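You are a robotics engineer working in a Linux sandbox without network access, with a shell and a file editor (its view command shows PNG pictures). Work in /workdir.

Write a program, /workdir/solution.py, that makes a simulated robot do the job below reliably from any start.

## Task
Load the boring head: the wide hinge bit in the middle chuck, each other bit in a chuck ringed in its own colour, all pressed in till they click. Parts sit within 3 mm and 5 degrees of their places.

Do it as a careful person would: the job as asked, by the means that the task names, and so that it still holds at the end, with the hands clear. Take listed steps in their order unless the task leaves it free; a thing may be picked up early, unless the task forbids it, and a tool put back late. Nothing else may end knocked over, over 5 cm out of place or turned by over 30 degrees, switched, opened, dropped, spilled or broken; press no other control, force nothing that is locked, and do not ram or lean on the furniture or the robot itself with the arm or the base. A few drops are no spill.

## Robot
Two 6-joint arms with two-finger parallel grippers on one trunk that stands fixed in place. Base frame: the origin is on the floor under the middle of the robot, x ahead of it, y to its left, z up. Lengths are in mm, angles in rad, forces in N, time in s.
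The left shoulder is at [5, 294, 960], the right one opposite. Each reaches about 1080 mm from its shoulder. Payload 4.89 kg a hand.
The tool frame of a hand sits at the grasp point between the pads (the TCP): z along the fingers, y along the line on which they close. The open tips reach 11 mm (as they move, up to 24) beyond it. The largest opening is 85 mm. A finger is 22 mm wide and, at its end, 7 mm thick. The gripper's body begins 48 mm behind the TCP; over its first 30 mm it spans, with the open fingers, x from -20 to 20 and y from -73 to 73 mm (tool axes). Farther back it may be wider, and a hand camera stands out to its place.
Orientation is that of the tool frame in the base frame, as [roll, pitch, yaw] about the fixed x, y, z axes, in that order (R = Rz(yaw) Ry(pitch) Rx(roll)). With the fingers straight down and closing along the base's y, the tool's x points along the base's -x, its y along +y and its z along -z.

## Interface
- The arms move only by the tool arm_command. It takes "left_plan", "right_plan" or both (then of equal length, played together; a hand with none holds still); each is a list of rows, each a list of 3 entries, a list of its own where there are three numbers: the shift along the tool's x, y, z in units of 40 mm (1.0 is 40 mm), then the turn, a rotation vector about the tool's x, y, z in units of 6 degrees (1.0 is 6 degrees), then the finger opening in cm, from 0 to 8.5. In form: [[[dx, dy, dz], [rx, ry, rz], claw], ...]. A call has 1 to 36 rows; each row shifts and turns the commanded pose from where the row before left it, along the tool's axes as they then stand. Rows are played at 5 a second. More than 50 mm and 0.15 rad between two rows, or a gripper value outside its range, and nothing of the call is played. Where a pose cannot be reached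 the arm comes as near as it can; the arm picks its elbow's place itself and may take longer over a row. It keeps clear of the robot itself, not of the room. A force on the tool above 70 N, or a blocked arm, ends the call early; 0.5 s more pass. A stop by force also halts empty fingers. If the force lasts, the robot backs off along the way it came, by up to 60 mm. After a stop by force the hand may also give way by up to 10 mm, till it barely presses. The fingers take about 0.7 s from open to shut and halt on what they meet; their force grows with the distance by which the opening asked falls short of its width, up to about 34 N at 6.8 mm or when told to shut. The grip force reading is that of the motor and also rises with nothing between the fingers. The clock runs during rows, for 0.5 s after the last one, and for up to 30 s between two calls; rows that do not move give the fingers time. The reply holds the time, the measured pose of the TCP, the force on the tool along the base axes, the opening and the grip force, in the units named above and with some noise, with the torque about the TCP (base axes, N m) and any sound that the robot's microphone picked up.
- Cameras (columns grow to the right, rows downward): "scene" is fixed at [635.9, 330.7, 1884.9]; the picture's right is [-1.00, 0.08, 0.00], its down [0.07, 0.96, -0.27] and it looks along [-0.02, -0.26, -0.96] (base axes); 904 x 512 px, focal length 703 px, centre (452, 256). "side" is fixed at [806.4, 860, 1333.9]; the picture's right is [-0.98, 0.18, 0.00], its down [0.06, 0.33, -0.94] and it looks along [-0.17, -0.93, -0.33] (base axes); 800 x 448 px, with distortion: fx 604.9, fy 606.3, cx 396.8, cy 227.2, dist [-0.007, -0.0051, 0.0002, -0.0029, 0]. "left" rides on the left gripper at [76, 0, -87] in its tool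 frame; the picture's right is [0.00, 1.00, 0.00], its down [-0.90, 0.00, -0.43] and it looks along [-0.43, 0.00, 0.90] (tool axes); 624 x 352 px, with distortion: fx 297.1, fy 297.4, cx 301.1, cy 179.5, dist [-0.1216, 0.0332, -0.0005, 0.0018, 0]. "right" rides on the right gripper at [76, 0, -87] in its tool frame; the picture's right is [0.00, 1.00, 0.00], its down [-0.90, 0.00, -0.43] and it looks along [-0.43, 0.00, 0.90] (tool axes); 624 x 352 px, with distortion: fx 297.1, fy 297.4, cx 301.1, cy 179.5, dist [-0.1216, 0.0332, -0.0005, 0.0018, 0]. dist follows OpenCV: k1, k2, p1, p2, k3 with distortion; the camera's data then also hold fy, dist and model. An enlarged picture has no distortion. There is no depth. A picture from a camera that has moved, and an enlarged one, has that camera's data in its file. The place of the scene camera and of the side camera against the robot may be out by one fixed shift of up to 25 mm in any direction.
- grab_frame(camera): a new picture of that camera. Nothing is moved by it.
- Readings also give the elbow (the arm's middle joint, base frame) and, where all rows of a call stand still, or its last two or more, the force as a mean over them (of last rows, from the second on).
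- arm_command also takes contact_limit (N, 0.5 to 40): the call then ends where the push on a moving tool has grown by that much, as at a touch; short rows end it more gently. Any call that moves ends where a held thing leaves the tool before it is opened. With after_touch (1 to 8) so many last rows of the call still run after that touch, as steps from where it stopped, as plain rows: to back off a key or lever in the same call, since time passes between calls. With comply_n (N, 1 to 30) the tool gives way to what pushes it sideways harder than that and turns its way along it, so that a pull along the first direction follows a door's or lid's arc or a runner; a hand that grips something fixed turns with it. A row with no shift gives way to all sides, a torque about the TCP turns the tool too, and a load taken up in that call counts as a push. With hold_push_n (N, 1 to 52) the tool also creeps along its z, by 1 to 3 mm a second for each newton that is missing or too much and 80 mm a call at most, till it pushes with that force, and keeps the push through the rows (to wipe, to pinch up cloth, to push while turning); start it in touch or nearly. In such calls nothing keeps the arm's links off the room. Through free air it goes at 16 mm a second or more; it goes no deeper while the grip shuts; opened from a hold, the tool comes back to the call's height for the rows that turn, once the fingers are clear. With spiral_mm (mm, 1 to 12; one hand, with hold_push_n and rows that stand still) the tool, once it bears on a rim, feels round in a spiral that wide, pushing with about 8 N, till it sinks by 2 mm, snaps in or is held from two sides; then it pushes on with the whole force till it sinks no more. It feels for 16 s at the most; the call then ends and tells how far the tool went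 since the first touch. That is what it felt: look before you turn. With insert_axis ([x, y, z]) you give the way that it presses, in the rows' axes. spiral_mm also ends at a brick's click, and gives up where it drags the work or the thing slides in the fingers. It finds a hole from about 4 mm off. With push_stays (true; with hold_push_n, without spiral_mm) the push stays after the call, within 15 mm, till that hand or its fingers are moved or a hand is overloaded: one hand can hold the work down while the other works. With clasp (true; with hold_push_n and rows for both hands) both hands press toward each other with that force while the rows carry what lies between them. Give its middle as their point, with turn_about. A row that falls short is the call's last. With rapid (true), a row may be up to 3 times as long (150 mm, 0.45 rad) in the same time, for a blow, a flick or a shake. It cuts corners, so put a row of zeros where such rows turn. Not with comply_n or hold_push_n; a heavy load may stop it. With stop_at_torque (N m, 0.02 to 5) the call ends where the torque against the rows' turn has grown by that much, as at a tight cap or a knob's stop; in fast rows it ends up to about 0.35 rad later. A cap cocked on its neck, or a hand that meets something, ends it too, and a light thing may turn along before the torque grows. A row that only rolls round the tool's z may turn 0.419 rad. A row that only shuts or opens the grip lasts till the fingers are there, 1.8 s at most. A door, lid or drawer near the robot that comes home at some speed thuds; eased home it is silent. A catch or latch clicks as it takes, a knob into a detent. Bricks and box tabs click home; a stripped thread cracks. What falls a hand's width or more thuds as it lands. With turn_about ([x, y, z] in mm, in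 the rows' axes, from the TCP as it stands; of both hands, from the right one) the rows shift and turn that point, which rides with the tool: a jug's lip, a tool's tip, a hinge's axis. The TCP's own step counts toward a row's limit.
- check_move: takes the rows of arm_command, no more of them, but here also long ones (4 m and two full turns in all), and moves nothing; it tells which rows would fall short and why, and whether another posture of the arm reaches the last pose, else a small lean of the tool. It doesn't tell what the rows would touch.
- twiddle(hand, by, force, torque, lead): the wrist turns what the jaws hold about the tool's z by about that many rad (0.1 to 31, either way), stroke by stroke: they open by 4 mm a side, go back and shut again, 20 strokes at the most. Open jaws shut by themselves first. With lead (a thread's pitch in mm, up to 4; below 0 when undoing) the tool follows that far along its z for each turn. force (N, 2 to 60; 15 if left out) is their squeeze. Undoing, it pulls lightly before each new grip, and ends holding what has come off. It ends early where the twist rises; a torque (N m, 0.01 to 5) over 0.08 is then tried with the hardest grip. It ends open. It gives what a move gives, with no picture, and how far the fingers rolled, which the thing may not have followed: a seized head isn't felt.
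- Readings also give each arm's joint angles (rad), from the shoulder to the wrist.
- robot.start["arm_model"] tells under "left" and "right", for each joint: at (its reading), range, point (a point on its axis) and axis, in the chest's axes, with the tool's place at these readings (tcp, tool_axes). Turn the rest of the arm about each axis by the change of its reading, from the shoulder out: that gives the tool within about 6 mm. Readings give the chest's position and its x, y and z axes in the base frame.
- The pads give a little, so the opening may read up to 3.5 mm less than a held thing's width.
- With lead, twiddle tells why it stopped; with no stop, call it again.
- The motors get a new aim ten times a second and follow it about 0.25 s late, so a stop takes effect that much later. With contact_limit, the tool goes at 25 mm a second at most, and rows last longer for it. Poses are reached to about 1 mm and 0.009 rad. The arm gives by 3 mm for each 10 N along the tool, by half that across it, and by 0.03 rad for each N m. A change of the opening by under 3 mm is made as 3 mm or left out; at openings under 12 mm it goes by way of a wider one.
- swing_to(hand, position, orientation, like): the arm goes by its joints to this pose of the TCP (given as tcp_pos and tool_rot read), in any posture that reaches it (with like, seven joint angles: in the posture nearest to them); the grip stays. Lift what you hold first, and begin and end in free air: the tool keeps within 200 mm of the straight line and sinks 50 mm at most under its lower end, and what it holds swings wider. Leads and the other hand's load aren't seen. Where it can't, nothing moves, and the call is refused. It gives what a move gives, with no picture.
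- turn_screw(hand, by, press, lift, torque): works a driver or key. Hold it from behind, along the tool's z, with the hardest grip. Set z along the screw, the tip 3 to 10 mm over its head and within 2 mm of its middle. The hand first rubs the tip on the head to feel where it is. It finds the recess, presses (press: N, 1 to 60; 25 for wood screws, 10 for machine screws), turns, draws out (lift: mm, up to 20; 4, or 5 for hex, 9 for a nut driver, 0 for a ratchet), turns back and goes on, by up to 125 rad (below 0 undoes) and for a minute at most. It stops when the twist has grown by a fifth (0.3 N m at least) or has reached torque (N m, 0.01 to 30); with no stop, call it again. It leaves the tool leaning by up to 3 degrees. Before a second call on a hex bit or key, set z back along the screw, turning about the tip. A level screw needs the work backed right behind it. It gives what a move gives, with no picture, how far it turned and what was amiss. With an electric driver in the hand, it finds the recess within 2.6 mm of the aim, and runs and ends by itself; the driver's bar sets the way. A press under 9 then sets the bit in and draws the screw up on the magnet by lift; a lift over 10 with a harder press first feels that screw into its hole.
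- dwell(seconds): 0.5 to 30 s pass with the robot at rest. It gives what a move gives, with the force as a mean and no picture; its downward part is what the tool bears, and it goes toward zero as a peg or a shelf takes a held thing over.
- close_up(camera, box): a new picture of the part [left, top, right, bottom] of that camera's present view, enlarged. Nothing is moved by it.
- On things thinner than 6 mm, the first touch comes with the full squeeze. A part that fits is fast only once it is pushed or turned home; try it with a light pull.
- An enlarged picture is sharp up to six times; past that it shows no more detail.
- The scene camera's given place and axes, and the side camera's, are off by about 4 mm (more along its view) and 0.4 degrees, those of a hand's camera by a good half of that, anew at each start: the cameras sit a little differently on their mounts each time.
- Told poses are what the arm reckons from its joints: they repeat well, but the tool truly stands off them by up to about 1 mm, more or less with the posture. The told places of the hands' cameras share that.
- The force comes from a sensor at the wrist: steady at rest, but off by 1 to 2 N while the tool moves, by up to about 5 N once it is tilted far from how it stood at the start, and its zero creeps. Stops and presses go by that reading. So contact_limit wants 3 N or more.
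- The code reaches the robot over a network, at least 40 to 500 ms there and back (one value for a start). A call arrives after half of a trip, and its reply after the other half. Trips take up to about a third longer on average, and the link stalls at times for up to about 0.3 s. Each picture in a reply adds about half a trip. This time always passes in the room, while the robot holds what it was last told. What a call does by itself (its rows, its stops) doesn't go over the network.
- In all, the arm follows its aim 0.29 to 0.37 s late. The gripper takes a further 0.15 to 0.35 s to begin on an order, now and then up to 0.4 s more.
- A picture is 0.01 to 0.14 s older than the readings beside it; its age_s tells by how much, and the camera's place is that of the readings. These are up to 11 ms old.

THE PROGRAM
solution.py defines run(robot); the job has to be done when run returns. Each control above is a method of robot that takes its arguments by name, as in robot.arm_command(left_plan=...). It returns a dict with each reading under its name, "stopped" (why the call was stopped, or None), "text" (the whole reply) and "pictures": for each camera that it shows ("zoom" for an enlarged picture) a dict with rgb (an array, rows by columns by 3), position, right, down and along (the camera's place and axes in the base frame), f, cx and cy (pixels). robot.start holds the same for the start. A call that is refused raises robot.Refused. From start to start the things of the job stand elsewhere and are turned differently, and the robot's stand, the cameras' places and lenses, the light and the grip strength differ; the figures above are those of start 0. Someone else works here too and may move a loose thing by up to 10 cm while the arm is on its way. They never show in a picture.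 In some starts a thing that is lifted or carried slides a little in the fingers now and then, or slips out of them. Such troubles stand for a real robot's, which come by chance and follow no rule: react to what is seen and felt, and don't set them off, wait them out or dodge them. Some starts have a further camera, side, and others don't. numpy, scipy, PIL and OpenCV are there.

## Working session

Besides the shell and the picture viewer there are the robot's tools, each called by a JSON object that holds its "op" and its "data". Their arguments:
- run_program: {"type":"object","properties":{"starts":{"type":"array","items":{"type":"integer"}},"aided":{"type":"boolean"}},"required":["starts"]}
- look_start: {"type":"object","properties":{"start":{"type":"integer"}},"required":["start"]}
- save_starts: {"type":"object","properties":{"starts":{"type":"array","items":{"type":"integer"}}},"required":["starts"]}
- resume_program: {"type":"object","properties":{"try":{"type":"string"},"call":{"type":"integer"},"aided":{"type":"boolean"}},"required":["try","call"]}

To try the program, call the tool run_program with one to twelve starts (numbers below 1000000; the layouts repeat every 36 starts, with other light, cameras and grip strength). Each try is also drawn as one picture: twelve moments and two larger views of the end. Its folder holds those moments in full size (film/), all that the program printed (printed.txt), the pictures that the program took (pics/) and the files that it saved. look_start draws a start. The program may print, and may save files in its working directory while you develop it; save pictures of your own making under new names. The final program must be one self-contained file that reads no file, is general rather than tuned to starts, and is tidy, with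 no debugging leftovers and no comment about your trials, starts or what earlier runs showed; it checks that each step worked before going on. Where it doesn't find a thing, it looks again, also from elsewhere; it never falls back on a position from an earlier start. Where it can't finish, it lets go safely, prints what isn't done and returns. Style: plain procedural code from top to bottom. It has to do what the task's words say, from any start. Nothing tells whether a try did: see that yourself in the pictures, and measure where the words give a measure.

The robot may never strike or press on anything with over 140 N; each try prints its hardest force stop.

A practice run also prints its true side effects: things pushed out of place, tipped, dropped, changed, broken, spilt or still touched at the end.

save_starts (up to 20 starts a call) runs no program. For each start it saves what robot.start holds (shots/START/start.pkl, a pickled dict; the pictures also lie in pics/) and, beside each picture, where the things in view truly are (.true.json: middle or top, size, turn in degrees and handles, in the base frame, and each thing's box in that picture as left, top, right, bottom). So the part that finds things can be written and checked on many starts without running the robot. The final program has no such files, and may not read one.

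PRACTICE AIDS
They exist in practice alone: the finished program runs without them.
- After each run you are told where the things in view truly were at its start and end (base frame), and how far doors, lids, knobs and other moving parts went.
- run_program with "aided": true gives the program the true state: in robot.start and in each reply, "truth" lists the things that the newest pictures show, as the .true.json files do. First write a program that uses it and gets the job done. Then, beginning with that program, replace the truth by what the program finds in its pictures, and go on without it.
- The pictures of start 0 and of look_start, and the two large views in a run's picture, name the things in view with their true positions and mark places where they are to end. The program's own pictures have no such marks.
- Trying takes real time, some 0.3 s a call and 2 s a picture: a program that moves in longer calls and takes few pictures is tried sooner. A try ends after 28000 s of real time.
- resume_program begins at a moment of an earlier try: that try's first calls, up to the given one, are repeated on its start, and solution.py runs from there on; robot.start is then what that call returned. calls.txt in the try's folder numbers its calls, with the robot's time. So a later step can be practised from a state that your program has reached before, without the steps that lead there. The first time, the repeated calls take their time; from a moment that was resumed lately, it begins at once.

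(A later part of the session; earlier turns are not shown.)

View /workdir/dev/m.jpg

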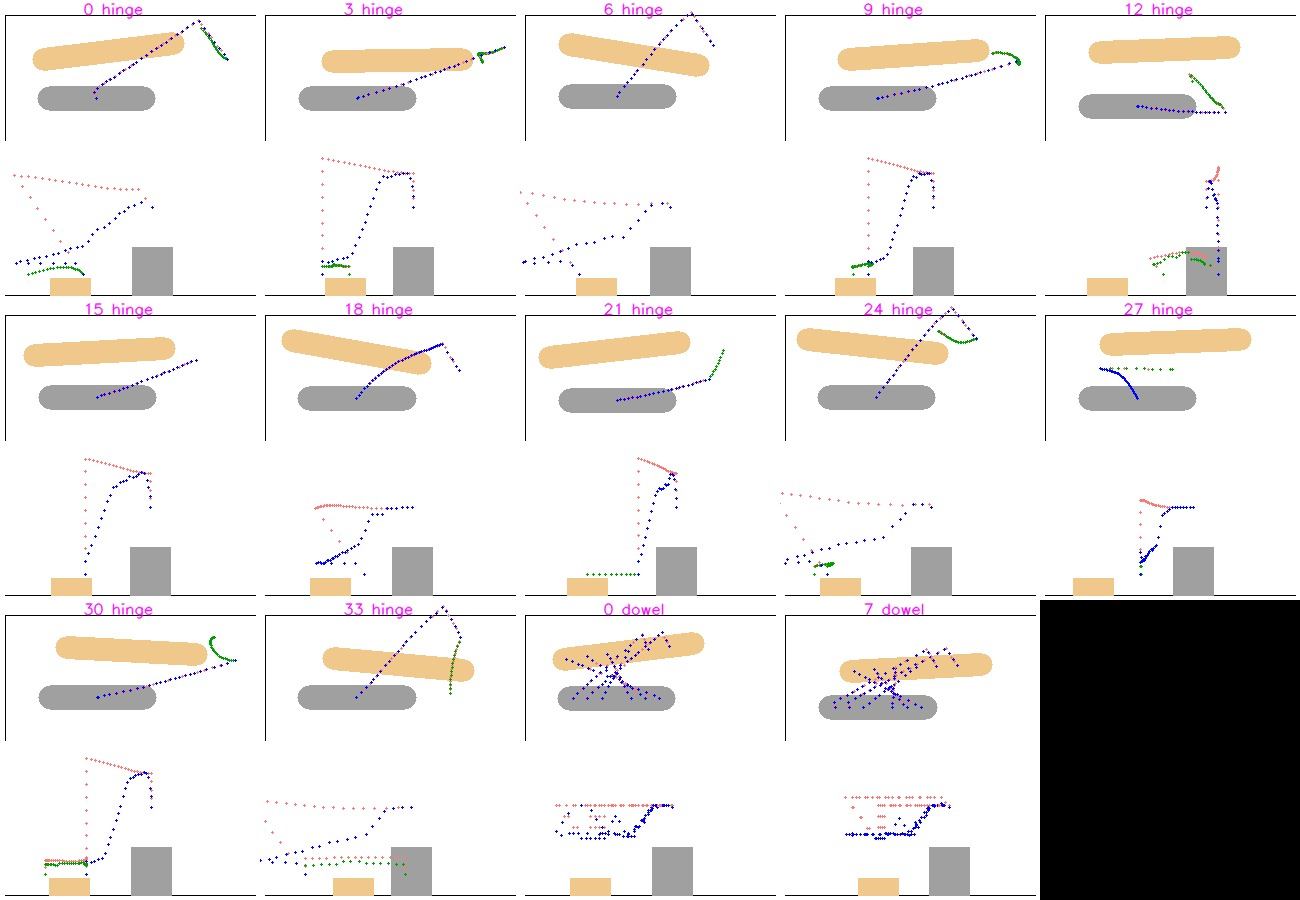

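```bash
cd /workdir; ls; ls dev | head -100; cat dev/build.sh; wc -l src/*.py; cat src/10_head.py src/20_plan.py
```

```text
__pycache__
dev
pics
runs
shots
solution.py
src
start0
_all.py
a.txt
b.txt
base.py
build.sh
cast.pkl
coarse.pkl
cues.pkl
drops.py
e1.py
e2.py
e3.py
e4.py
e5.py
e6.py
exp.sh
final_v41.py
hinge.pkl
inject.py
lib.py
list.py
list.txt
log.py
m.jpg
m2.jpg
m3.jpg
mont.py
more.pkl
o_ga.png
o_gb.png
o_gb12.png
o_gb30.png
o_gb50.png
p1.png
p2.png
p3_904.png
p3_957.png
p4.png
paths.pkl
res.sh
resume.py
sheet0.jpg
sheet1.jpg
sheet2.jpg
sheet2.py
sheet3.jpg
sheet4.jpg
sheet5.jpg
show.sh
sol_keep.py
src_v20
src_v22
src_v30
src_v31
src_v39
src_v41
src_v43
stat.py
stress.py
sub.py
t1.py
t10.py
t11.py
t12.py
t13.py
t14.py
t15.py
t16.py
t17.py
t18.py
t19.py
t2.py
t20.py
t21.py
t22.py
t23.py
t24.py
t25.py
t26.py
t27.py
t28.py
t29.py
t3.py
t30.py
t30.txt
t31.py
t32.py
t33.py
t34.py
t35.py
t36.py
t37.py
t4.py
t40.py
t41.py
t42.py
t43.py
t44.py
t45.py
t46.py
#!/bin/bash
cd /workdir; cat src/*.py > solution.py; [ "$1" = final ] || cat dev/log.py >> solution.py; [ "$1" = inject ] && cat dev/inject.py >> solution.py; python3 -m py_compile solution.py && wc -l solution.py
  227 src/10_head.py
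  229 src/20_plan.py
  137 src/30_vision.py
  284 src/35_fit.py
  162 src/50_move.py
  422 src/60_job.py
 1461 total
"""Load the boring head: the hinge bit in the middle chuck, each dowel bit in a chuck of its colour.

Lengths are in mm, angles in rad unless they pass through np.radians. A pose is (position, rotation
matrix). A bit has a kind, a foot (the end of its shank) and an axis (the way from there to its tip).
The head and the rack are each (middle of the top, heading of the row).
"""
from types import SimpleNamespace

import cv2
import numpy as np
from scipy import ndimage
from scipy.spatial.transform import Rotation

UP = np.array([0.0, 0.0, 1.0])
HANDS = ("left", "right")

# The parts. A bit is a stack of rods (from, to, radius); its profile is (distance from the foot, radius).
BENCH_GUESS = 900.0
CHUCKS, CHUCK_PITCH, CHUCK_HEIGHT, CHUCK_LENGTH = 7, 32.0, 87.0, 32.0
SLOTS, SLOT_PITCH, RACK_HEIGHT = 7, 46.0, 30.0
SHANK, BORE, DETENT = 20.0, 5.0, 7.0
DOWEL_RODS = [(0, 20, 5), (20, 40, 9), (40, 79, 4)]
HINGE_RODS = [(0, 20, 5), (20, 40, 9), (40, 66, 5), (66, 78, 17.5)]
RODS = {"red": DOWEL_RODS, "black": DOWEL_RODS, "hinge": HINGE_RODS}
STEM = [(0, 0), (0, 4), (1, 5), (20, 5), (20, 8), (21, 9), (38.5, 9), (40, 7.5)]
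DOWEL = np.array(STEM + [(40, 3.5), (75, 3.5), (76, 4.2), (78, 4.2), (79, 3), (79, 0)])
HINGE = np.array(STEM + [(40, 5), (66, 5), (66, 16.5), (67, 17.5), (77, 17.5), (78, 16.5), (78, 0)])
SHAPE = {"red": DOWEL, "black": DOWEL, "hinge": HINGE}

# A fallen bit may lean on the rack or the head, at about one of these angles (degrees, tip up).
LEANS = (-55, -40, -27, 27, 40, 55)

# The arms: TCP to wrist centre, the wrist's link, its sideways offset, the stretched arm, the last joint.
WRIST, WRIST_LINK, WRIST_OFFSET, STRETCH, ROLL_LIMIT = 241.9, 100.0, 134.0, 813.0, 3.0
WIDEST = 85.0

# A bit may slide this far out of the fingers, so it is carried this high over the rack and the chucks.
SLIDE, HOVER = 25.0, 33.0

# Otherwise it is carried low, just over whatever may lie on the bench, and climbs at this slope.
CLUTTER, CLIMB = 30.0, 1.3

# A shank feels for its bore by dips this long, at these spots (along the hand's view, across it).
DIP = 10.5
LATTICE = [(1.45 * (along + across % 2 / 2), 1.25 * across) for along in range(-5, 6) for across in range(-3, 4)]
TAPS = np.array(sorted(LATTICE, key=lambda spot: np.hypot(spot[0], 1.6 * spot[1]))[:35])

# Edges are sought at these distances across an expected outline; a bit counts as seen if this share of it finds one.
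LEAST_SHARE = 0.42
EDGE_STEP = 0.125
EDGE_OFFSETS = np.arange(-112, 113) * EDGE_STEP


# ---------------------------------------------------------------- geometry

def length(v):
    return np.linalg.norm(v, axis=-1)


def unit(v):
    return v / np.maximum(length(v), 1e-9)[..., None]


def ramp(values, zero, one):
    return np.clip((values - zero) / (one - zero), 0, 1)


def level(angle):
    """The level unit vector with this heading."""
    return np.stack([np.cos(angle), np.sin(angle), np.zeros_like(angle, float)], -1)


def compass(count):
    """So many headings, evenly spread."""
    return np.radians(np.arange(count) * 360 / count)


def heading_of(v):
    return np.arctan2(v[..., 1], v[..., 0])


def turn(vector):
    return Rotation.from_rotvec(vector).as_matrix()


def turn_onto(start, end):
    """The least turn that takes one unit vector onto another."""
    normal = np.cross(start, end)
    return turn(unit(normal) * np.arctan2(length(normal), start @ end))


def row_of(middle, heading, count, pitch):
    return middle + np.outer((np.arange(count) - (count - 1) / 2) * pitch, level(heading))


def tip_reach(opening):
    """How far the finger tips stand beyond the TCP at this opening."""
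    return np.sqrt(57.15 ** 2 - (opening / 2 - 5.5) ** 2) - 32.75


def radius_at(kind, along):
    return np.interp(along, *SHAPE[kind].T, left=0, right=0)


def make_bit(kind, foot, axis):
    return SimpleNamespace(kind=kind, foot=foot, axis=axis)


def stands(bit):
    return bit.axis[2] > 0.99


def ends_of(bit):
    return bit.foot + np.outer((0, 78), bit.axis)


def lying_bit(kind, middle, heading, support, lean=0):
    """A bit that lies on a support, flat or leaning by so many degrees, its collar's shoulder over this middle."""
    slope = np.radians(lean + (10.7 if kind == "hinge" else 0))
    axis = level(heading) * np.cos(slope) + UP * np.sin(slope)
    rise = np.max(SHAPE[kind] @ (-np.sin(slope), np.cos(slope)))
    return make_bit(kind, np.r_[(middle - 40 * axis)[:2], support + rise], axis)


# ---------------------------------------------------------------- solids: (middle, axes, half size, round)

def block(top, heading, *size):
    return top - size[2] / 2 * UP, turn(heading * UP), np.array(size) / 2, False


def rod(foot, axis, start, end, radius):
    return foot + (start + end) / 2 * axis, turn_onto(UP, axis), np.array([radius, radius, (end - start) / 2]), True


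def bit_solids(bits):
    return [rod(bit.foot, bit.axis, *part) for bit in bits for part in RODS[bit.kind]]


def fixture_solids(head, rack):
    middle, heading = head
    solids = [block(middle - (CHUCK_HEIGHT + 1) * UP, heading, 3000, 3000, 300),
              block(middle - 79 * UP, heading, 320, 48, 50), block(middle - CHUCK_LENGTH * UP, heading, 240, 52, 90)]
    solids += [block(end - 29 * UP, heading, 16, 60, 90) for end in row_of(middle, heading, 2, 250)]
    solids += [rod(chuck, UP, -60, 0, 11.5) for chuck in row_of(*head, CHUCKS, CHUCK_PITCH)]
    return solids + ([block(*rack, 330, 50, 60)] if rack else [])


def clearance(balls, radii, solids, cap=15.0):
    """For each set of balls: the least gap to the solids, up to the cap."""
    middles, radii = balls.reshape(-1, 3), np.broadcast_to(radii, balls.shape[:-1]).ravel()
    gaps, bottoms = np.full(len(middles), cap), middles[:, 2] - radii - cap
    for middle, axes, half, is_round in solids:
        extent = np.abs(axes) @ half
        near = np.flatnonzero(bottoms < middle[2] + extent[2])
        near = near[np.abs(middles[near, 0] - middle[0]) < extent[0] + radii[near] + cap]
        out = np.abs((middles[near] - middle) @ axes)
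        if is_round:
            out[:, 0], out[:, 1] = length(out[:, :2]), -1e3
        out -= half
        gaps[near] = np.minimum(gaps[near], length(np.maximum(out, 0)) + np.minimum(out.max(1), 0) - radii[near])
    return gaps.reshape(balls.shape[:-1]).min(-1)


def rests_on(bit, bearers, solids):
    """Whether the bearers hold a bit up, at its foot or on both sides of its collar, and it is deep in no solid."""
    along = np.arange(1.5, 79, 3)
    points = bit.foot + np.outer(along, bit.axis)
    underside = points + np.outer(radius_at(bit.kind, along), unit(bit.axis[2] * bit.axis - UP))
    borne = clearance(underside[:, None], 0, bearers) < 4.5
    return borne[along < 30].any() and (stands(bit) or borne[along > 30].any()) and clearance(points, -5, solids) > 0


# ---------------------------------------------------------------- the arms

def posture(job, hand, positions, ways):
    """For a tool that points these ways: its x at zero roll, the wrist's joints, and the reach to spare."""
    side = 1 if hand == "right" else -1
    centres = positions - WRIST * ways
    spans = centres - job.bases[hand]
    skews = side * np.arcsin(np.minimum(WRIST_OFFSET / length(spans[:, :2]), 1))
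    normals = level(heading_of(spans) + np.pi / 2 - skews)
    backs = unit(np.cross(normals, ways))
    second = centres + WRIST_LINK * backs
    first = second - side * WRIST_OFFSET * normals
    spare = np.minimum(STRETCH - length(first - job.bases[hand]), 400 * (0.93 - np.abs((ways * normals).sum(-1))))
    return backs, np.stack([first, second], 1), spare


def roll_of(backs, axes):
    return np.arctan2((np.cross(backs, axes[..., 0]) * axes[..., 2]).sum(-1), (backs * axes[..., 0]).sum(-1))


def reach_to_spare(job, hand, positions, axes):
    """Roughly how many mm each pose is short of the limits of the arm."""
    backs, _, spare = posture(job, hand, positions, axes[..., 2])
    return np.minimum(spare, 150 * (ROLL_LIMIT - np.abs(roll_of(backs, axes))))


def within_reach(job, hand, pose):
    """The pose, drawn toward the shoulder if the arm is too short for it."""
    short = max(10 - reach_to_spare(job, hand, pose[0][None], pose[1][None])[0], 0)
    return pose[0] + short * unit((job.bases[hand] - pose[0]) * (1, 1, 0)), pose[1]


def hand_balls(opening):
    """Balls (x, y, z, radius) in the tool frame that outline the fingers, body, camera and wrist."""
    tip, face = tip_reach(opening), opening / 2
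    half = [(x, face + out, tip - back, 0) for back in (0, 3, 7, 13, 19, 25, 31, 37)
            for x in np.linspace(-1, 1, 5) * (11 if back else 8.5) for out in (0, 13 if back > 6 else 7.5)]
    half += [(x, face + out, tip - back, 0) for x in (-15, -5, 5, 15) for out, back in ((20, 38), (34, 42), (34, 55))]
    half += [(x, 12 + part * (face - 2), part * (tip + 12) - 52, 2) for x in (-18, 0, 18) for part in (0, 0.5, 1)]
    half += [(0, 18, -68, 22), (0, 38, -68, 22), (0, min(face + 24, 56), -62, 20)]
    body = [(0, 0, z, 48) for z in range(-115, -300, -35)] + [(-42, 0, -103, 27), (79, 0, -100, 30), (55, 0, -118, 20)]
    return np.vstack([half, np.array(half) * (1, -1, 1, 1), body])


def held_balls(held, slide):
    """Balls that enclose a bit given in the tool frame, even if it slides this far out of the fingers."""
    return np.array([np.r_[held.foot + along * held.axis, radius] for start, end, radius in RODS[held.kind]
                     for along in np.linspace(start + 4 - slide, end - 4, 6)])


def hand_clearance(job, hand, positions, axes, balls, solids):
    """For each pose: the least gap between the solids and the hand or wrist."""
    joints = posture(job, hand, positions, axes[..., 2])[1]
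    placed = positions[:, None] + balls[:, :3] @ axes.transpose(0, 2, 1)
    return clearance(np.concatenate([placed, joints], 1), np.r_[balls[:, 3], 65, 65], solids)


# ---------------------------------------------------------------- planning

def make_grip(kind, station, slant, depth, flipped=False):
    """The bit in the tool frame, with the point at this station that deep between the pads.

    The slant is the angle between the fingers and the way to the foot. Unless the grip is flipped,
    the hand's camera is on the side of the foot.
    """
    width = 2 * next(radius for _, end, radius in RODS[kind] if station < end)
    axis = np.array([np.sin(np.radians(slant)) * (1 if flipped else -1), 0, -np.cos(np.radians(slant))])
    held = make_bit(kind, (tip_reach(width) - depth) * UP - station * axis, axis)
    return SimpleNamespace(held=held, width=width)


def loading_grips(bit):
    """Grips to load a bit by: the hinge bit's disc, or a flute with the pads just over the collar."""
    if bit.kind == "hinge":
        return [make_grip("hinge", 72, slant, 10) for slant in range(20, 80, 10)]
    lowest, depth, slants = (42, 10, range(30, 70, 10)) if stands(bit) else (46, 5, (55, 65, 75))
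    return [make_grip(bit.kind, lowest + (depth, 10) @ level(np.radians(slant))[:2], slant, depth) for slant in slants]


def endwise_grips(kind, station, width, depth, asides):
    """Grips that close along the bit's axis, which lies that deep between the pads and that far to one side."""
    reach = tip_reach(width) - depth
    return [SimpleNamespace(held=make_bit(kind, (aside, 0, reach) - station * axis, axis), width=width)
            for axis in (level(np.pi / 2), level(-np.pi / 2)) for aside in asides]


def shifting_grips(bit):
    """Grips to move a bit by: its collar, the disc's rim or faces, or a dowel bit's two ends."""
    if bit.kind == "hinge":
        stations, endwise = ((72, 10), (36, 6)), endwise_grips("hinge", 72, 12, -7.5, (0, -5, 5))
    else:
        stations, endwise = ((30, 5),), endwise_grips(bit.kind, 39.5, 79, 5, range(-6, 7, 2))
    return [make_grip(bit.kind, station, slant, depth, flipped) for station, depth in stations
            for slant in (55, 70, 85, 100, 115) for flipped in (False, True)] + endwise


def poses_holding(held, bit):
    """The poses of the tool, all round the bit's axis, in which the held bit is at this bit's place."""
    axes = turn(compass(72)[:, None] * bit.axis) @ turn_onto(held.axis, bit.axis)
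    return bit.foot - axes @ held.foot, axes


def merit(job, hand, positions, axes, opening, solids, rise, leeway=0.0):
    """How good each pose is to come to, to open the fingers in and to rise from; -inf where it will not do."""
    stages = positions, positions + rise * UP, positions - 45 * axes[..., 2]
    spare = np.min([reach_to_spare(job, hand, stage, axes) for stage in stages], 0)
    tilts = np.arccos(np.clip(-axes[:, 2, 2], -1, 1))
    rolls = roll_of(posture(job, hand, positions, axes[..., 2])[0], axes)
    merits = -30 / (np.maximum(spare, 0) + 8) - 0.3 * np.abs(rolls) - 2 * np.abs(axes[:, 2, 1]) - 2.5 * tilts ** 2
    for position, frame in job.blocked:
        merits -= 10 * (length(positions - position) < 25) * ramp(length(axes[..., 2] - frame[:, 2]), 0.6, 0.1)
    merits[(spare < 0) | (tilts > np.radians(78))] = -np.inf
    gaps, balls = np.full(len(merits), np.inf), hand_balls(opening)
    for back in (0, 12, 30, 60, 95):
        fit = np.flatnonzero((merits > -np.inf) & (gaps > 1.5))
        backed = positions[fit] - back * axes[fit, :, 2]
        gaps[fit] = np.minimum(gaps[fit], hand_clearance(job, hand, backed, axes[fit], balls, solids) + leeway)
    return np.where(gaps > 1.5, merits - 14 / np.maximum(gaps, 1), -np.inf)


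def best_hold(job, hand, grip, bit, solids, rise):
    """The best way to have the fingers in this grip round a bit at this place. Only a loose bit is granted leeway."""
    positions, axes = poses_holding(grip.held, bit)
    leeway = job.leeway * any(bit is other for other in job.loose)
    options = []
    for play in np.minimum((14, 8), WIDEST - grip.width):
        opening = grip.width + play
        merits = merit(job, hand, positions, axes, opening, solids, rise, leeway) - 14 / play
        best = merits.argmax()
        options.append(SimpleNamespace(merit=merits[best], pose=(positions[best], axes[best]), opening=opening))
    return max(options, key=lambda option: option.merit)


def known_solids(job, but=None):
    bits = [bit for bit in [*job.loose, *job.placed.values()] if bit is not but]
    return fixture_solids(job.head, job.rack) + bit_solids(bits) if job.head else []


def lift_for(bit):
    return SHANK + HOVER if stands(bit) else 25


def seat_of(job, kind, chuck):
    return make_bit(kind, row_of(*job.head, CHUCKS, CHUCK_PITCH)[chuck] - SHANK * UP, UP)


def loading_options(job, bit, chuck):
    """The hands and grips that can seat this bit, each with its merit."""
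    seat = seat_of(job, bit.kind, chuck)
    solids = known_solids(job, bit)
    options = [(hand, grip, best_hold(job, hand, grip, seat, solids, SHANK + HOVER).merit - 0.7 * (hand != job.hand))
               for hand in HANDS for grip in loading_grips(bit)]
    return [option for option in options if option[2] > -np.inf]


def plan_loading(job, bit, options, solids):
    """The best of these hands and grips to take the bit with, or None."""
    plans = []
    for hand, grip, seating in options:
        pick = best_hold(job, hand, grip, bit, solids, lift_for(bit))
        plans.append(SimpleNamespace(merit=pick.merit + seating, hand=hand, grip=grip, pick=pick))
    return max((plan for plan in plans if plan.merit > -np.inf), key=lambda plan: plan.merit, default=None)


def plan_shifting(job, bit, options, targets):
    """How to lay a bit down at one of the targets, at best one that it can be loaded from; or None."""
    solids = known_solids(job, bit)
    picks = [(hand, grip, best_hold(job, hand, grip, bit, solids, 25))
             for hand in HANDS for grip in shifting_grips(bit)]
    picks = sorted((pick for pick in picks if pick[2].merit > -np.inf), key=lambda pick: -pick[2].merit)[:12]
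    plans = []
    for target in targets:
        loading = plan_loading(job, target, options, solids)
        # Where no target allows loading, one with the disc turned toward the robot is a step on the way.
        worth = loading.merit if loading else -50 - 10 * target.axis @ unit(target.foot * (1, 1, 0))
        plans.append(SimpleNamespace(merit=worth - length(target.foot - bit.foot) / 150, target=target))
    best = None
    for plan in sorted(plans, key=lambda plan: -plan.merit):
        for hand, grip, pick in picks:
            if best is None or plan.merit + pick.merit - 1.5 > best.merit:
                place = best_hold(job, hand, grip, plan.target, solids, 25)
                total = plan.merit + pick.merit + place.merit
                if total > (best.merit if best else -np.inf):
                    best = SimpleNamespace(merit=total, hand=hand, grip=grip, pick=pick, target=plan.target)
    return best


def line(start, goal, step):
    """Poses from one to another, at most a row apart."""
    twist = Rotation.from_matrix(goal[1] @ start[1].T).as_rotvec()
    count = int(max(length(goal[0] - start[0]) / step, length(twist) / 0.1)) + 1
    return [(start[0] + part * (goal[0] - start[0]), turn(part * twist) @ start[1])
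            for part in np.arange(1, count + 1) / count]


def progress(positions, axes, lever):
    """How far each of these poses is along the way; a turn counts as its arc at this radius."""
    turns = Rotation.from_matrix(axes[1:] @ axes[:-1].transpose(0, 2, 1)).magnitude()
    return np.r_[0, np.cumsum(np.maximum(length(np.diff(positions, axis=0)), lever * turns))]


def thinned(positions, axes, step, swivel=0.11):
    """Of closely spaced poses, those after the first that lie this step or this turn apart."""
    rows = progress(positions, axes, step / swivel) / step
    marks = np.searchsorted(rows, np.linspace(0, rows[-1], int(rows[-1]) + 2)[1:-1])
    return [(positions[mark], axes[mark]) for mark in [*marks, -1]]


def sweep(job, hand, start, goal, lead, bow=0.0):
    """Closely spaced poses from one to another that keep the last joint within its range.

    A point that lies the lead behind the TCP goes straight, or bows this far out to the left.
    """
    positions, axes = np.array([start[0], goal[0]]), np.array([start[1], goal[1]])
    rolls = roll_of(posture(job, hand, positions, axes[..., 2])[0], axes)
    part = np.linspace(0, 1, 400)[:, None]
    ways = (1 - part) * axes[0, :, 2] + part * axes[1, :, 2]
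    places = (1 - part) * positions[0] + part * positions[1] + lead * (unit(ways) - ways) * (1, 1, 0)
    places += bow * np.sin(np.pi * part) * np.cross(UP, unit(positions[1] - positions[0]))
    ways, roll = unit(ways), (1 - part) * rolls[0] + part * rolls[1]
    backs = posture(job, hand, places, ways)[0]
    sides = np.cos(roll) * backs + np.sin(roll) * np.cross(ways, backs)
    return places, np.stack([sides, np.cross(ways, sides), ways], -1)


def detour(job, hand, pose, height, backing, pulling):
    """The pose raised to this height and, in step with that, drawn back along the fingers and toward the shoulder."""
    position, axes = pose
    aside = (pulling * unit(job.bases[hand] - position) - backing * axes[:, 2]) * (1, 1, 0)
    return position + max(height - position[2], 0) * (UP + aside), axes


def route(job, hand, start, goal, balls, solids):
    """The lowest and straightest way between two poses that keeps well clear of the solids, or None."""
    def margin(poses):
        positions, axes = map(np.array, zip(*poses))
        if reach_to_spare(job, hand, positions, axes).min() < -4:
            return -np.inf
        room = np.minimum(length(positions - start[0]), length(positions - goal[0]))
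        wanted = np.minimum(10, min(ends, 6) - 1 + room / 6)
        return np.min(hand_clearance(job, hand, positions, axes, balls, solids) - wanted)

    best, best_margin = None, -5
    low, high = sorted((start[0][2], goal[0][2]))
    ends = hand_clearance(job, hand, *map(np.array, zip(start, goal)), balls, solids).min()
    shapes = [(rise, lead, *aside) for rise in np.arange(0, high - low + 150, 15.0) for lead in np.linspace(0, WRIST, 4)
              for aside in ((0, 0), (0.5, 0), (1, 0), (0, 0.6), (0.3, 1.2))]
    for rise, lead, *aside in sorted(shapes, key=lambda shape: shape[0] * (1 + sum(shape[2:]) / 2) + shape[1] / 3):
        first, last = (detour(job, hand, pose, low + rise, *aside) for pose in (start, goal))
        legs = [line(start, first, 25), thinned(*sweep(job, hand, first, last, lead), 30), line(last, goal, 20)]
        path = [pose for leg in legs for pose in leg + leg[-1:]]
        if margin(path) > best_margin:
            least = margin([pose for pair in zip([start] + path, path) for pose in line(*pair, 7)])
            if least > best_margin:
                best, best_margin = path, least
        if best_margin > 0:
            break
    return best


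def drop_risk(job, path):
    """Roughly how likely the held bit is to leave the bench if it slips, summed over these poses."""
    middles = np.array([ends_of(in_room(job.grip.held, pose)).mean(0) for pose in path])
    inland = np.array([cv2.pointPolygonTest(job.outline, (x, y), True) for x, y, _ in middles])
    return np.sum(0.04 + ramp(inland, 60 + 1.2 * np.maximum(middles[:, 2] - bench_of(job), 0), -30) ** 2)


def low_route(job, hand, start, goal, balls, solids):
    """The safest way for a held bit, or None: inside the bench's edges, and only as high as it has to be."""
    solids = solids + [block(np.array([0, 0, bench_of(job) + CLUTTER]), 0.0, 3000, 3000, 300)]
    paths = []
    for lead, bow in [(lead, bow) for lead in (0, WRIST / 2) for bow in range(-120, 121, 30)]:
        positions, axes = map(np.array, zip(start, *thinned(*sweep(job, hand, start, goal, lead, bow), 6, 0.025)))
        positions[1:-1, 2] = min(start[0][2], goal[0][2])
        low = np.arange(len(positions))
        while len(low):
            low = low[hand_clearance(job, hand, positions[low], axes[low], balls, solids) < 10]
            positions[low, 2] += 4
        along = progress(positions * (1, 1, 0), axes, 150)
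        positions[:, 2] = (positions[:, 2] - CLIMB * np.abs(along[:, None] - along)).max(1)
        if reach_to_spare(job, hand, positions, axes).min() > -4:
            first, last = (positions[0], axes[0]), (positions[-1], axes[-1])
            paths.append(line(start, first, 20) + thinned(positions, axes, 20) + [last] + line(last, goal, 20) + [goal])
    return min(paths, key=lambda path: drop_risk(job, path), default=None)
```

```bash
cd /workdir; cat dev/t50.py; cat dev/t51.py; cat src/50_move.py
```

```text
__name__='x'; exec(open('/workdir/dev/t8.py').read())
def one(s):
    job=world(s); out=[]
    pic=L(f'shots/{s}/start.pkl')['pictures']['scene']; pic=dict(pic,position=pic['position']+np.r_[C[s][2][:2],0],rgb=np.float32(pic['rgb']))
    pts=grid(job.head[0],420,900.); patch=bare_bench(pic,pts,job.head,known_solids(job))
    job.outline=bench_outline(pic,job.head,known_solids(job))
    # the two edges: lines at 45 degrees round the patch
    q=pts[patch>0]; n1,n2=level(-np.pi/4),level(np.pi/4); e1,e2=(q@n1).min(),(q@n2).min()
    def carry(tag,hand,grip,start,goal,slide,but):
        balls=np.vstack([hand_balls(grip.width),held_balls(grip.held,slide)]); sol=known_solids(job,but)
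        t=time.time(); p=route(job,hand,start,goal,balls,sol); t1=time.time()-t
        if p is None: out.append((s,tag,None)); return
        t=time.time(); job.grip=grip; p2=low_route(job,hand,start,goal,balls,sol); t2=time.time()-t; r=[]
        if p2 is None: print('no low route',s,tag); p2=p
        for path in (p,p2):
            full=[start]+path; D=[x for pr in zip(full,full[1:]) for x in line(*pr,4,.02)]; P_,A_=map(np.array,zip(*D))
            mid=np.array([in_room(grip.held,x).foot+40*in_room(grip.held,x).axis for x in path]); h=mid[:,2]-912
            d=np.minimum(mid@n1-e1,mid@n2-e2)
            st=max(length(a[0]-b[0]) for a,b in zip(full,full[1:])); tw=max(Rotation.from_matrix(a[1]@b[1].T).magnitude() for a,b in zip(full,full[1:]))
            r.append((len(path),h.mean(),h.max(),d.mean(),drop_risk(job,path)/len(path)-.04,hand_clearance(job,hand,P_,A_,balls,sol).min(),reach_to_spare(job,hand,P_,A_).min(),st,tw,length(path[-1][0]-goal[0])))
        out.append((s,tag,np.array(r),t1,t2,[np.array([in_room(grip.held,x).foot+40*in_room(grip.held,x).axis for x in [start]+path]) for path in (p,p2)],(e1,e2),job.head,job.rack))
    for i,c in [(0,6),(1,5),(2,4),(3,2),(5,1),(4,0),(6,3)]:
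        b=job.loose[i]; O=loading_options(job,b,c); p=plan_loading(job,b,O,known_solids(job,b)); st=seat_of(job,b.kind,c)
        if c==3 and not (p and p.merit>-11):
            q=plan_shifting(job,b,O,free_places(pic,b,job.head,known_solids(job,b)))
            if q and not (p and p.merit>q.merit+2):
                carry('shift',q.hand,q.grip,raised(q.pick.pose,25),raised(best_hold(job,q.hand,q.grip,q.target,known_solids(job,b),25).pose,25),0,b)
                b.foot,b.axis=q.target.foot,q.target.axis; p=plan_loading(job,b,O,known_solids(job,b))
        job.hand=p.hand
        carry('hinge' if c==3 else 'dowel',p.hand,p.grip,raised(p.pick.pose,lift_for(b)),raised(best_hold(job,p.hand,p.grip,st,known_solids(job,b),53).pose,53),SLIDE,b)
        b.foot,b.axis=st.foot,st.axis
    return out
from multiprocessing import Pool
sys.modules['__main__'].one=one; one.__module__='__main__'
with Pool(2) as p: X=sum(p.map(one,range(36)),[])
pickle.dump(X,open('dev/paths.pkl','wb'))
print('no route',[x[:2] for x in X if x[2] is None]); X=[x for x in X if x[2] is not None]
print('rows hmean hmax d risk gap reach step twist miss')
for tag in ('dowel','shift','hinge'):
    A=np.array([x[2] for x in X if x[1]==tag]); print(tag,len(A),'t max %.1f %.1f'%(max(x[3] for x in X if x[1]==tag),max(x[4] for x in X if x[1]==tag)))
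    for j in (0,1): print('  mean',A[:,j,:5].mean(0),'min',A[:,j,5:7].min(0),'max',A[:,j,7:].max(0))
__name__='x'; exec(open('/workdir/dev/lib.py').read())
X=[x for x in L('dev/paths.pkl') if x[2] is not None]; n1,n2=level(-np.pi/4),level(np.pi/4)
print([(x[0],x[1],round(x[2][1,5],1)) for x in X if x[2][1,5]<4])
ims=[]
for tag,sel in (('hinge',range(0,36,3)),('dowel',(0,7))):
  for s in sel:
    im=np.full((300,260,3),255,'u1'); Y=[x for x in X if x[0]==s and (x[1]==tag or tag=='hinge' and x[1]=='shift')]; e1,e2=Y[0][6]
    top=lambda p:(int((p@n2-e2)*.45)+5,int((p@n1-e1)*.45)+15); side=lambda p:(int((p@n1-e1)*.8)+5,int(295-(p[2]-900)*.55))
    cv2.line(im,(5,15),(255,15),(0,0,0),1); cv2.line(im,(5,15),(5,140),(0,0,0),1); cv2.line(im,(5,295),(255,295),(0,0,0),1)
    for f,w,c in ((Y[0][7],(250,24),(160,160,160)),(Y[0][8],(330,22),(240,200,140))):
        a,b=row_of(*f,2,w[0]-40); cv2.line(im,top(a),top(b),c,w[1]); cv2.rectangle(im,side(f[0]-25*n1),side(np.r_[(f[0]+25*n1)[:2],900]),c,-1)
    for x in Y:
        for path,c in zip(x[5],((255,120,120),(0,0,255) if x[1]!='shift' else (0,160,0))):
            for p in path: cv2.circle(im,top(p),1,c,-1); cv2.circle(im,side(p),1,c,-1)
    ims.append(label(im,'          %d %s'%(s,tag)))
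sheet(ims,5,'dev/m.jpg')


# ---------------------------------------------------------------- moving

def pose_of(job, hand):
    return np.array(job.now[hand + "_tcp_pos"]), Rotation.from_euler("xyz", job.now[hand + "_tool_rot"]).as_matrix()


def raised(pose, rise):
    return pose[0] + rise * UP, pose[1]


def backed(pose, back):
    return pose[0] - back * pose[1][:, 2], pose[1]


def in_room(held, pose):
    return make_bit(held.kind, pose[0] + pose[1] @ held.foot, pose[1] @ held.axis)


def in_tool(bit, pose):
    return make_bit(bit.kind, pose[1].T @ (bit.foot - pose[0]), pose[1].T @ bit.axis)


def play(job, poses, rest=1, **options):
    """Move the working hand through these poses, a row for each, and let it rest for some more rows."""
    rows, (position, axes) = [], pose_of(job, job.hand)
    for next_position, next_axes in poses:
        rows.append((axes.T @ (next_position - position) / 40,
                     np.degrees(Rotation.from_matrix(axes.T @ next_axes).as_rotvec()) / 6))
        position, axes = next_position, next_axes
    rows += [(np.zeros(3), np.zeros(3))] * rest
    plan = [[step.tolist(), twist.tolist(), job.openings[job.hand] / 10] for step, twist in rows]
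    for first in range(0, len(plan), 36):
        job.now = job.robot.arm_command(**{job.hand + "_plan": plan[first:first + 36]}, **options)
        job.clicked = job.clicked or "snap" in job.now["text"]
        if job.now["stopped"]:
            break
    return job.now["stopped"]


def glide(job, goal, step, **options):
    return play(job, line(pose_of(job, job.hand), goal, step), **options)


def nudge(job, steps, **options):
    position, axes = pose_of(job, job.hand)
    return play(job, [(position + shifted_by, axes) for shifted_by in np.cumsum(steps, 0)], **options)


def set_fingers(job, opening):
    job.openings[job.hand] = float(opening)
    play(job, [], rest=4)


def finger_gap(job):
    return job.now[job.hand + "_gripper_width"]


def check_grip(job):
    if job.grip and finger_gap(job) < 3:
        job.grip = None
        raise RuntimeError("the bit is not in the fingers")


def force_on(job):
    return np.array(job.now[job.hand + "_force"])


def zero_force(job):
    play(job, [], rest=3)
    job.idle_force = force_on(job)


def bear_down(job, lowest, firmest):
    """Lower the hand in short steps, giving way sideways, till a click, this height or this force; then ease off."""
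    aim = pose_of(job, job.hand)[0]
    for _ in range(20):
        position, axes = pose_of(job, job.hand)
        push = force_on(job) - job.idle_force
        if job.clicked or push[2] > firmest or position[2] < lowest + 1:
            break
        step = 0.3 * np.clip(push, -5, 5) * (1, 1, 0) - min(3.5, position[2] - lowest) * UP
        stopped = play(job, [(position + step, axes)], rest=3)
        aim = pose_of(job, job.hand)[0] if stopped else aim + step
        check_grip(job)
    position, axes = pose_of(job, job.hand)
    glide(job, (2 * position - aim, axes), 6)


def travel(job, goal, slide=0.0):
    """Take the working hand, with what it holds, to a pose by a way that is clear of the known things."""
    balls = np.vstack([hand_balls(finger_gap(job)), hand_balls(job.openings[job.hand] or finger_gap(job))]
                      + ([held_balls(job.grip.held, slide)] if job.grip else []))
    for _ in range(2):
        trip = job, job.hand, pose_of(job, job.hand), goal, balls, known_solids(job)
        path = job.grip and low_route(*trip) or route(*trip)
        if path is None:
            raise RuntimeError("no clear way for the hand")
        stopped = play(job, path, rest=0)
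        check_grip(job)
        if stopped:
            raise RuntimeError("the hand was stopped on its way: " + stopped)
        if length(pose_of(job, job.hand)[0] - goal[0]) < 5:
            return
    raise RuntimeError("the hand did not get where it was sent")


def park(job):
    if length(pose_of(job, job.hand)[0] - job.homes[job.hand][0]) > 10:
        travel(job, job.homes[job.hand])


def use_hand(job, hand):
    if hand != job.hand:
        park(job)
        job.hand = hand


# ---------------------------------------------------------------- looking

def moved_camera(pic, position, axes):
    return dict(pic, position=position + axes @ pic["position"],
                **{name: axes @ pic[name] for name in ("right", "down", "along")})


def look(job, camera, points=None, margin=0.0):
    """A new picture, with the camera's place and colours put right: the whole view, or enlarged round some points."""
    view, offset = job.cameras[camera], job.offsets[camera]
    if camera in HANDS:
        pose = pose_of(job, camera)
        view, offset = moved_camera(view, *pose), pose[1] @ offset
    if points is None:
        pic = job.robot.grab_frame(camera=camera)["pictures"][camera]
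    else:
        size = np.array(view["rgb"].shape[1::-1])
        pixels = project(view, points[:, None] - offset + margin * np.vstack([np.eye(3), -np.eye(3)])).reshape(-1, 2)
        half = size * np.clip((np.ptp(pixels, axis=0) / size).max() / 2, 1 / 11, 0.49)
        centre = np.clip((pixels.min(0) + pixels.max(0)) / 2, half, size - half)
        box = np.round(np.r_[centre - half, centre + half]).astype(int).tolist()
        pic = job.robot.close_up(camera=camera, box=box)["pictures"]["zoom"]
    return dict(pic, position=pic["position"] + offset, rgb=np.float32(pic["rgb"] * job.gains[camera]))


def balance(job, camera, pic, head):
    """Put a camera's colours right by its picture of the head. Returns that picture in the new colours."""
    gains = white_gains(pic, head)
    job.gains[camera] = job.gains[camera] * gains
    return dict(pic, rgb=pic["rgb"] * gains)


def viewpoints(job, hand, point, distance):
    """Poses from which a hand's camera sees a point from above, the best first and each from elsewhere."""
    poses = [poses_holding(make_bit("red", np.array([-10.0, 0, distance]), make_grip("red", 50, slant, 0).held.axis),
                           make_bit("red", point, UP)) for slant in (5, 15, 30, 45)]
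    positions, axes = (np.concatenate(part) for part in zip(*poses))
    merits = merit(job, hand, positions, axes, WIDEST, known_solids(job), 20)
    chosen = []
    for index in np.argsort(-merits):
        if merits[index] > -np.inf and all(length(positions[index] - other[0]) > 70 for other in chosen):
            chosen.append((positions[index], axes[index]))
    return chosen[:3]
```

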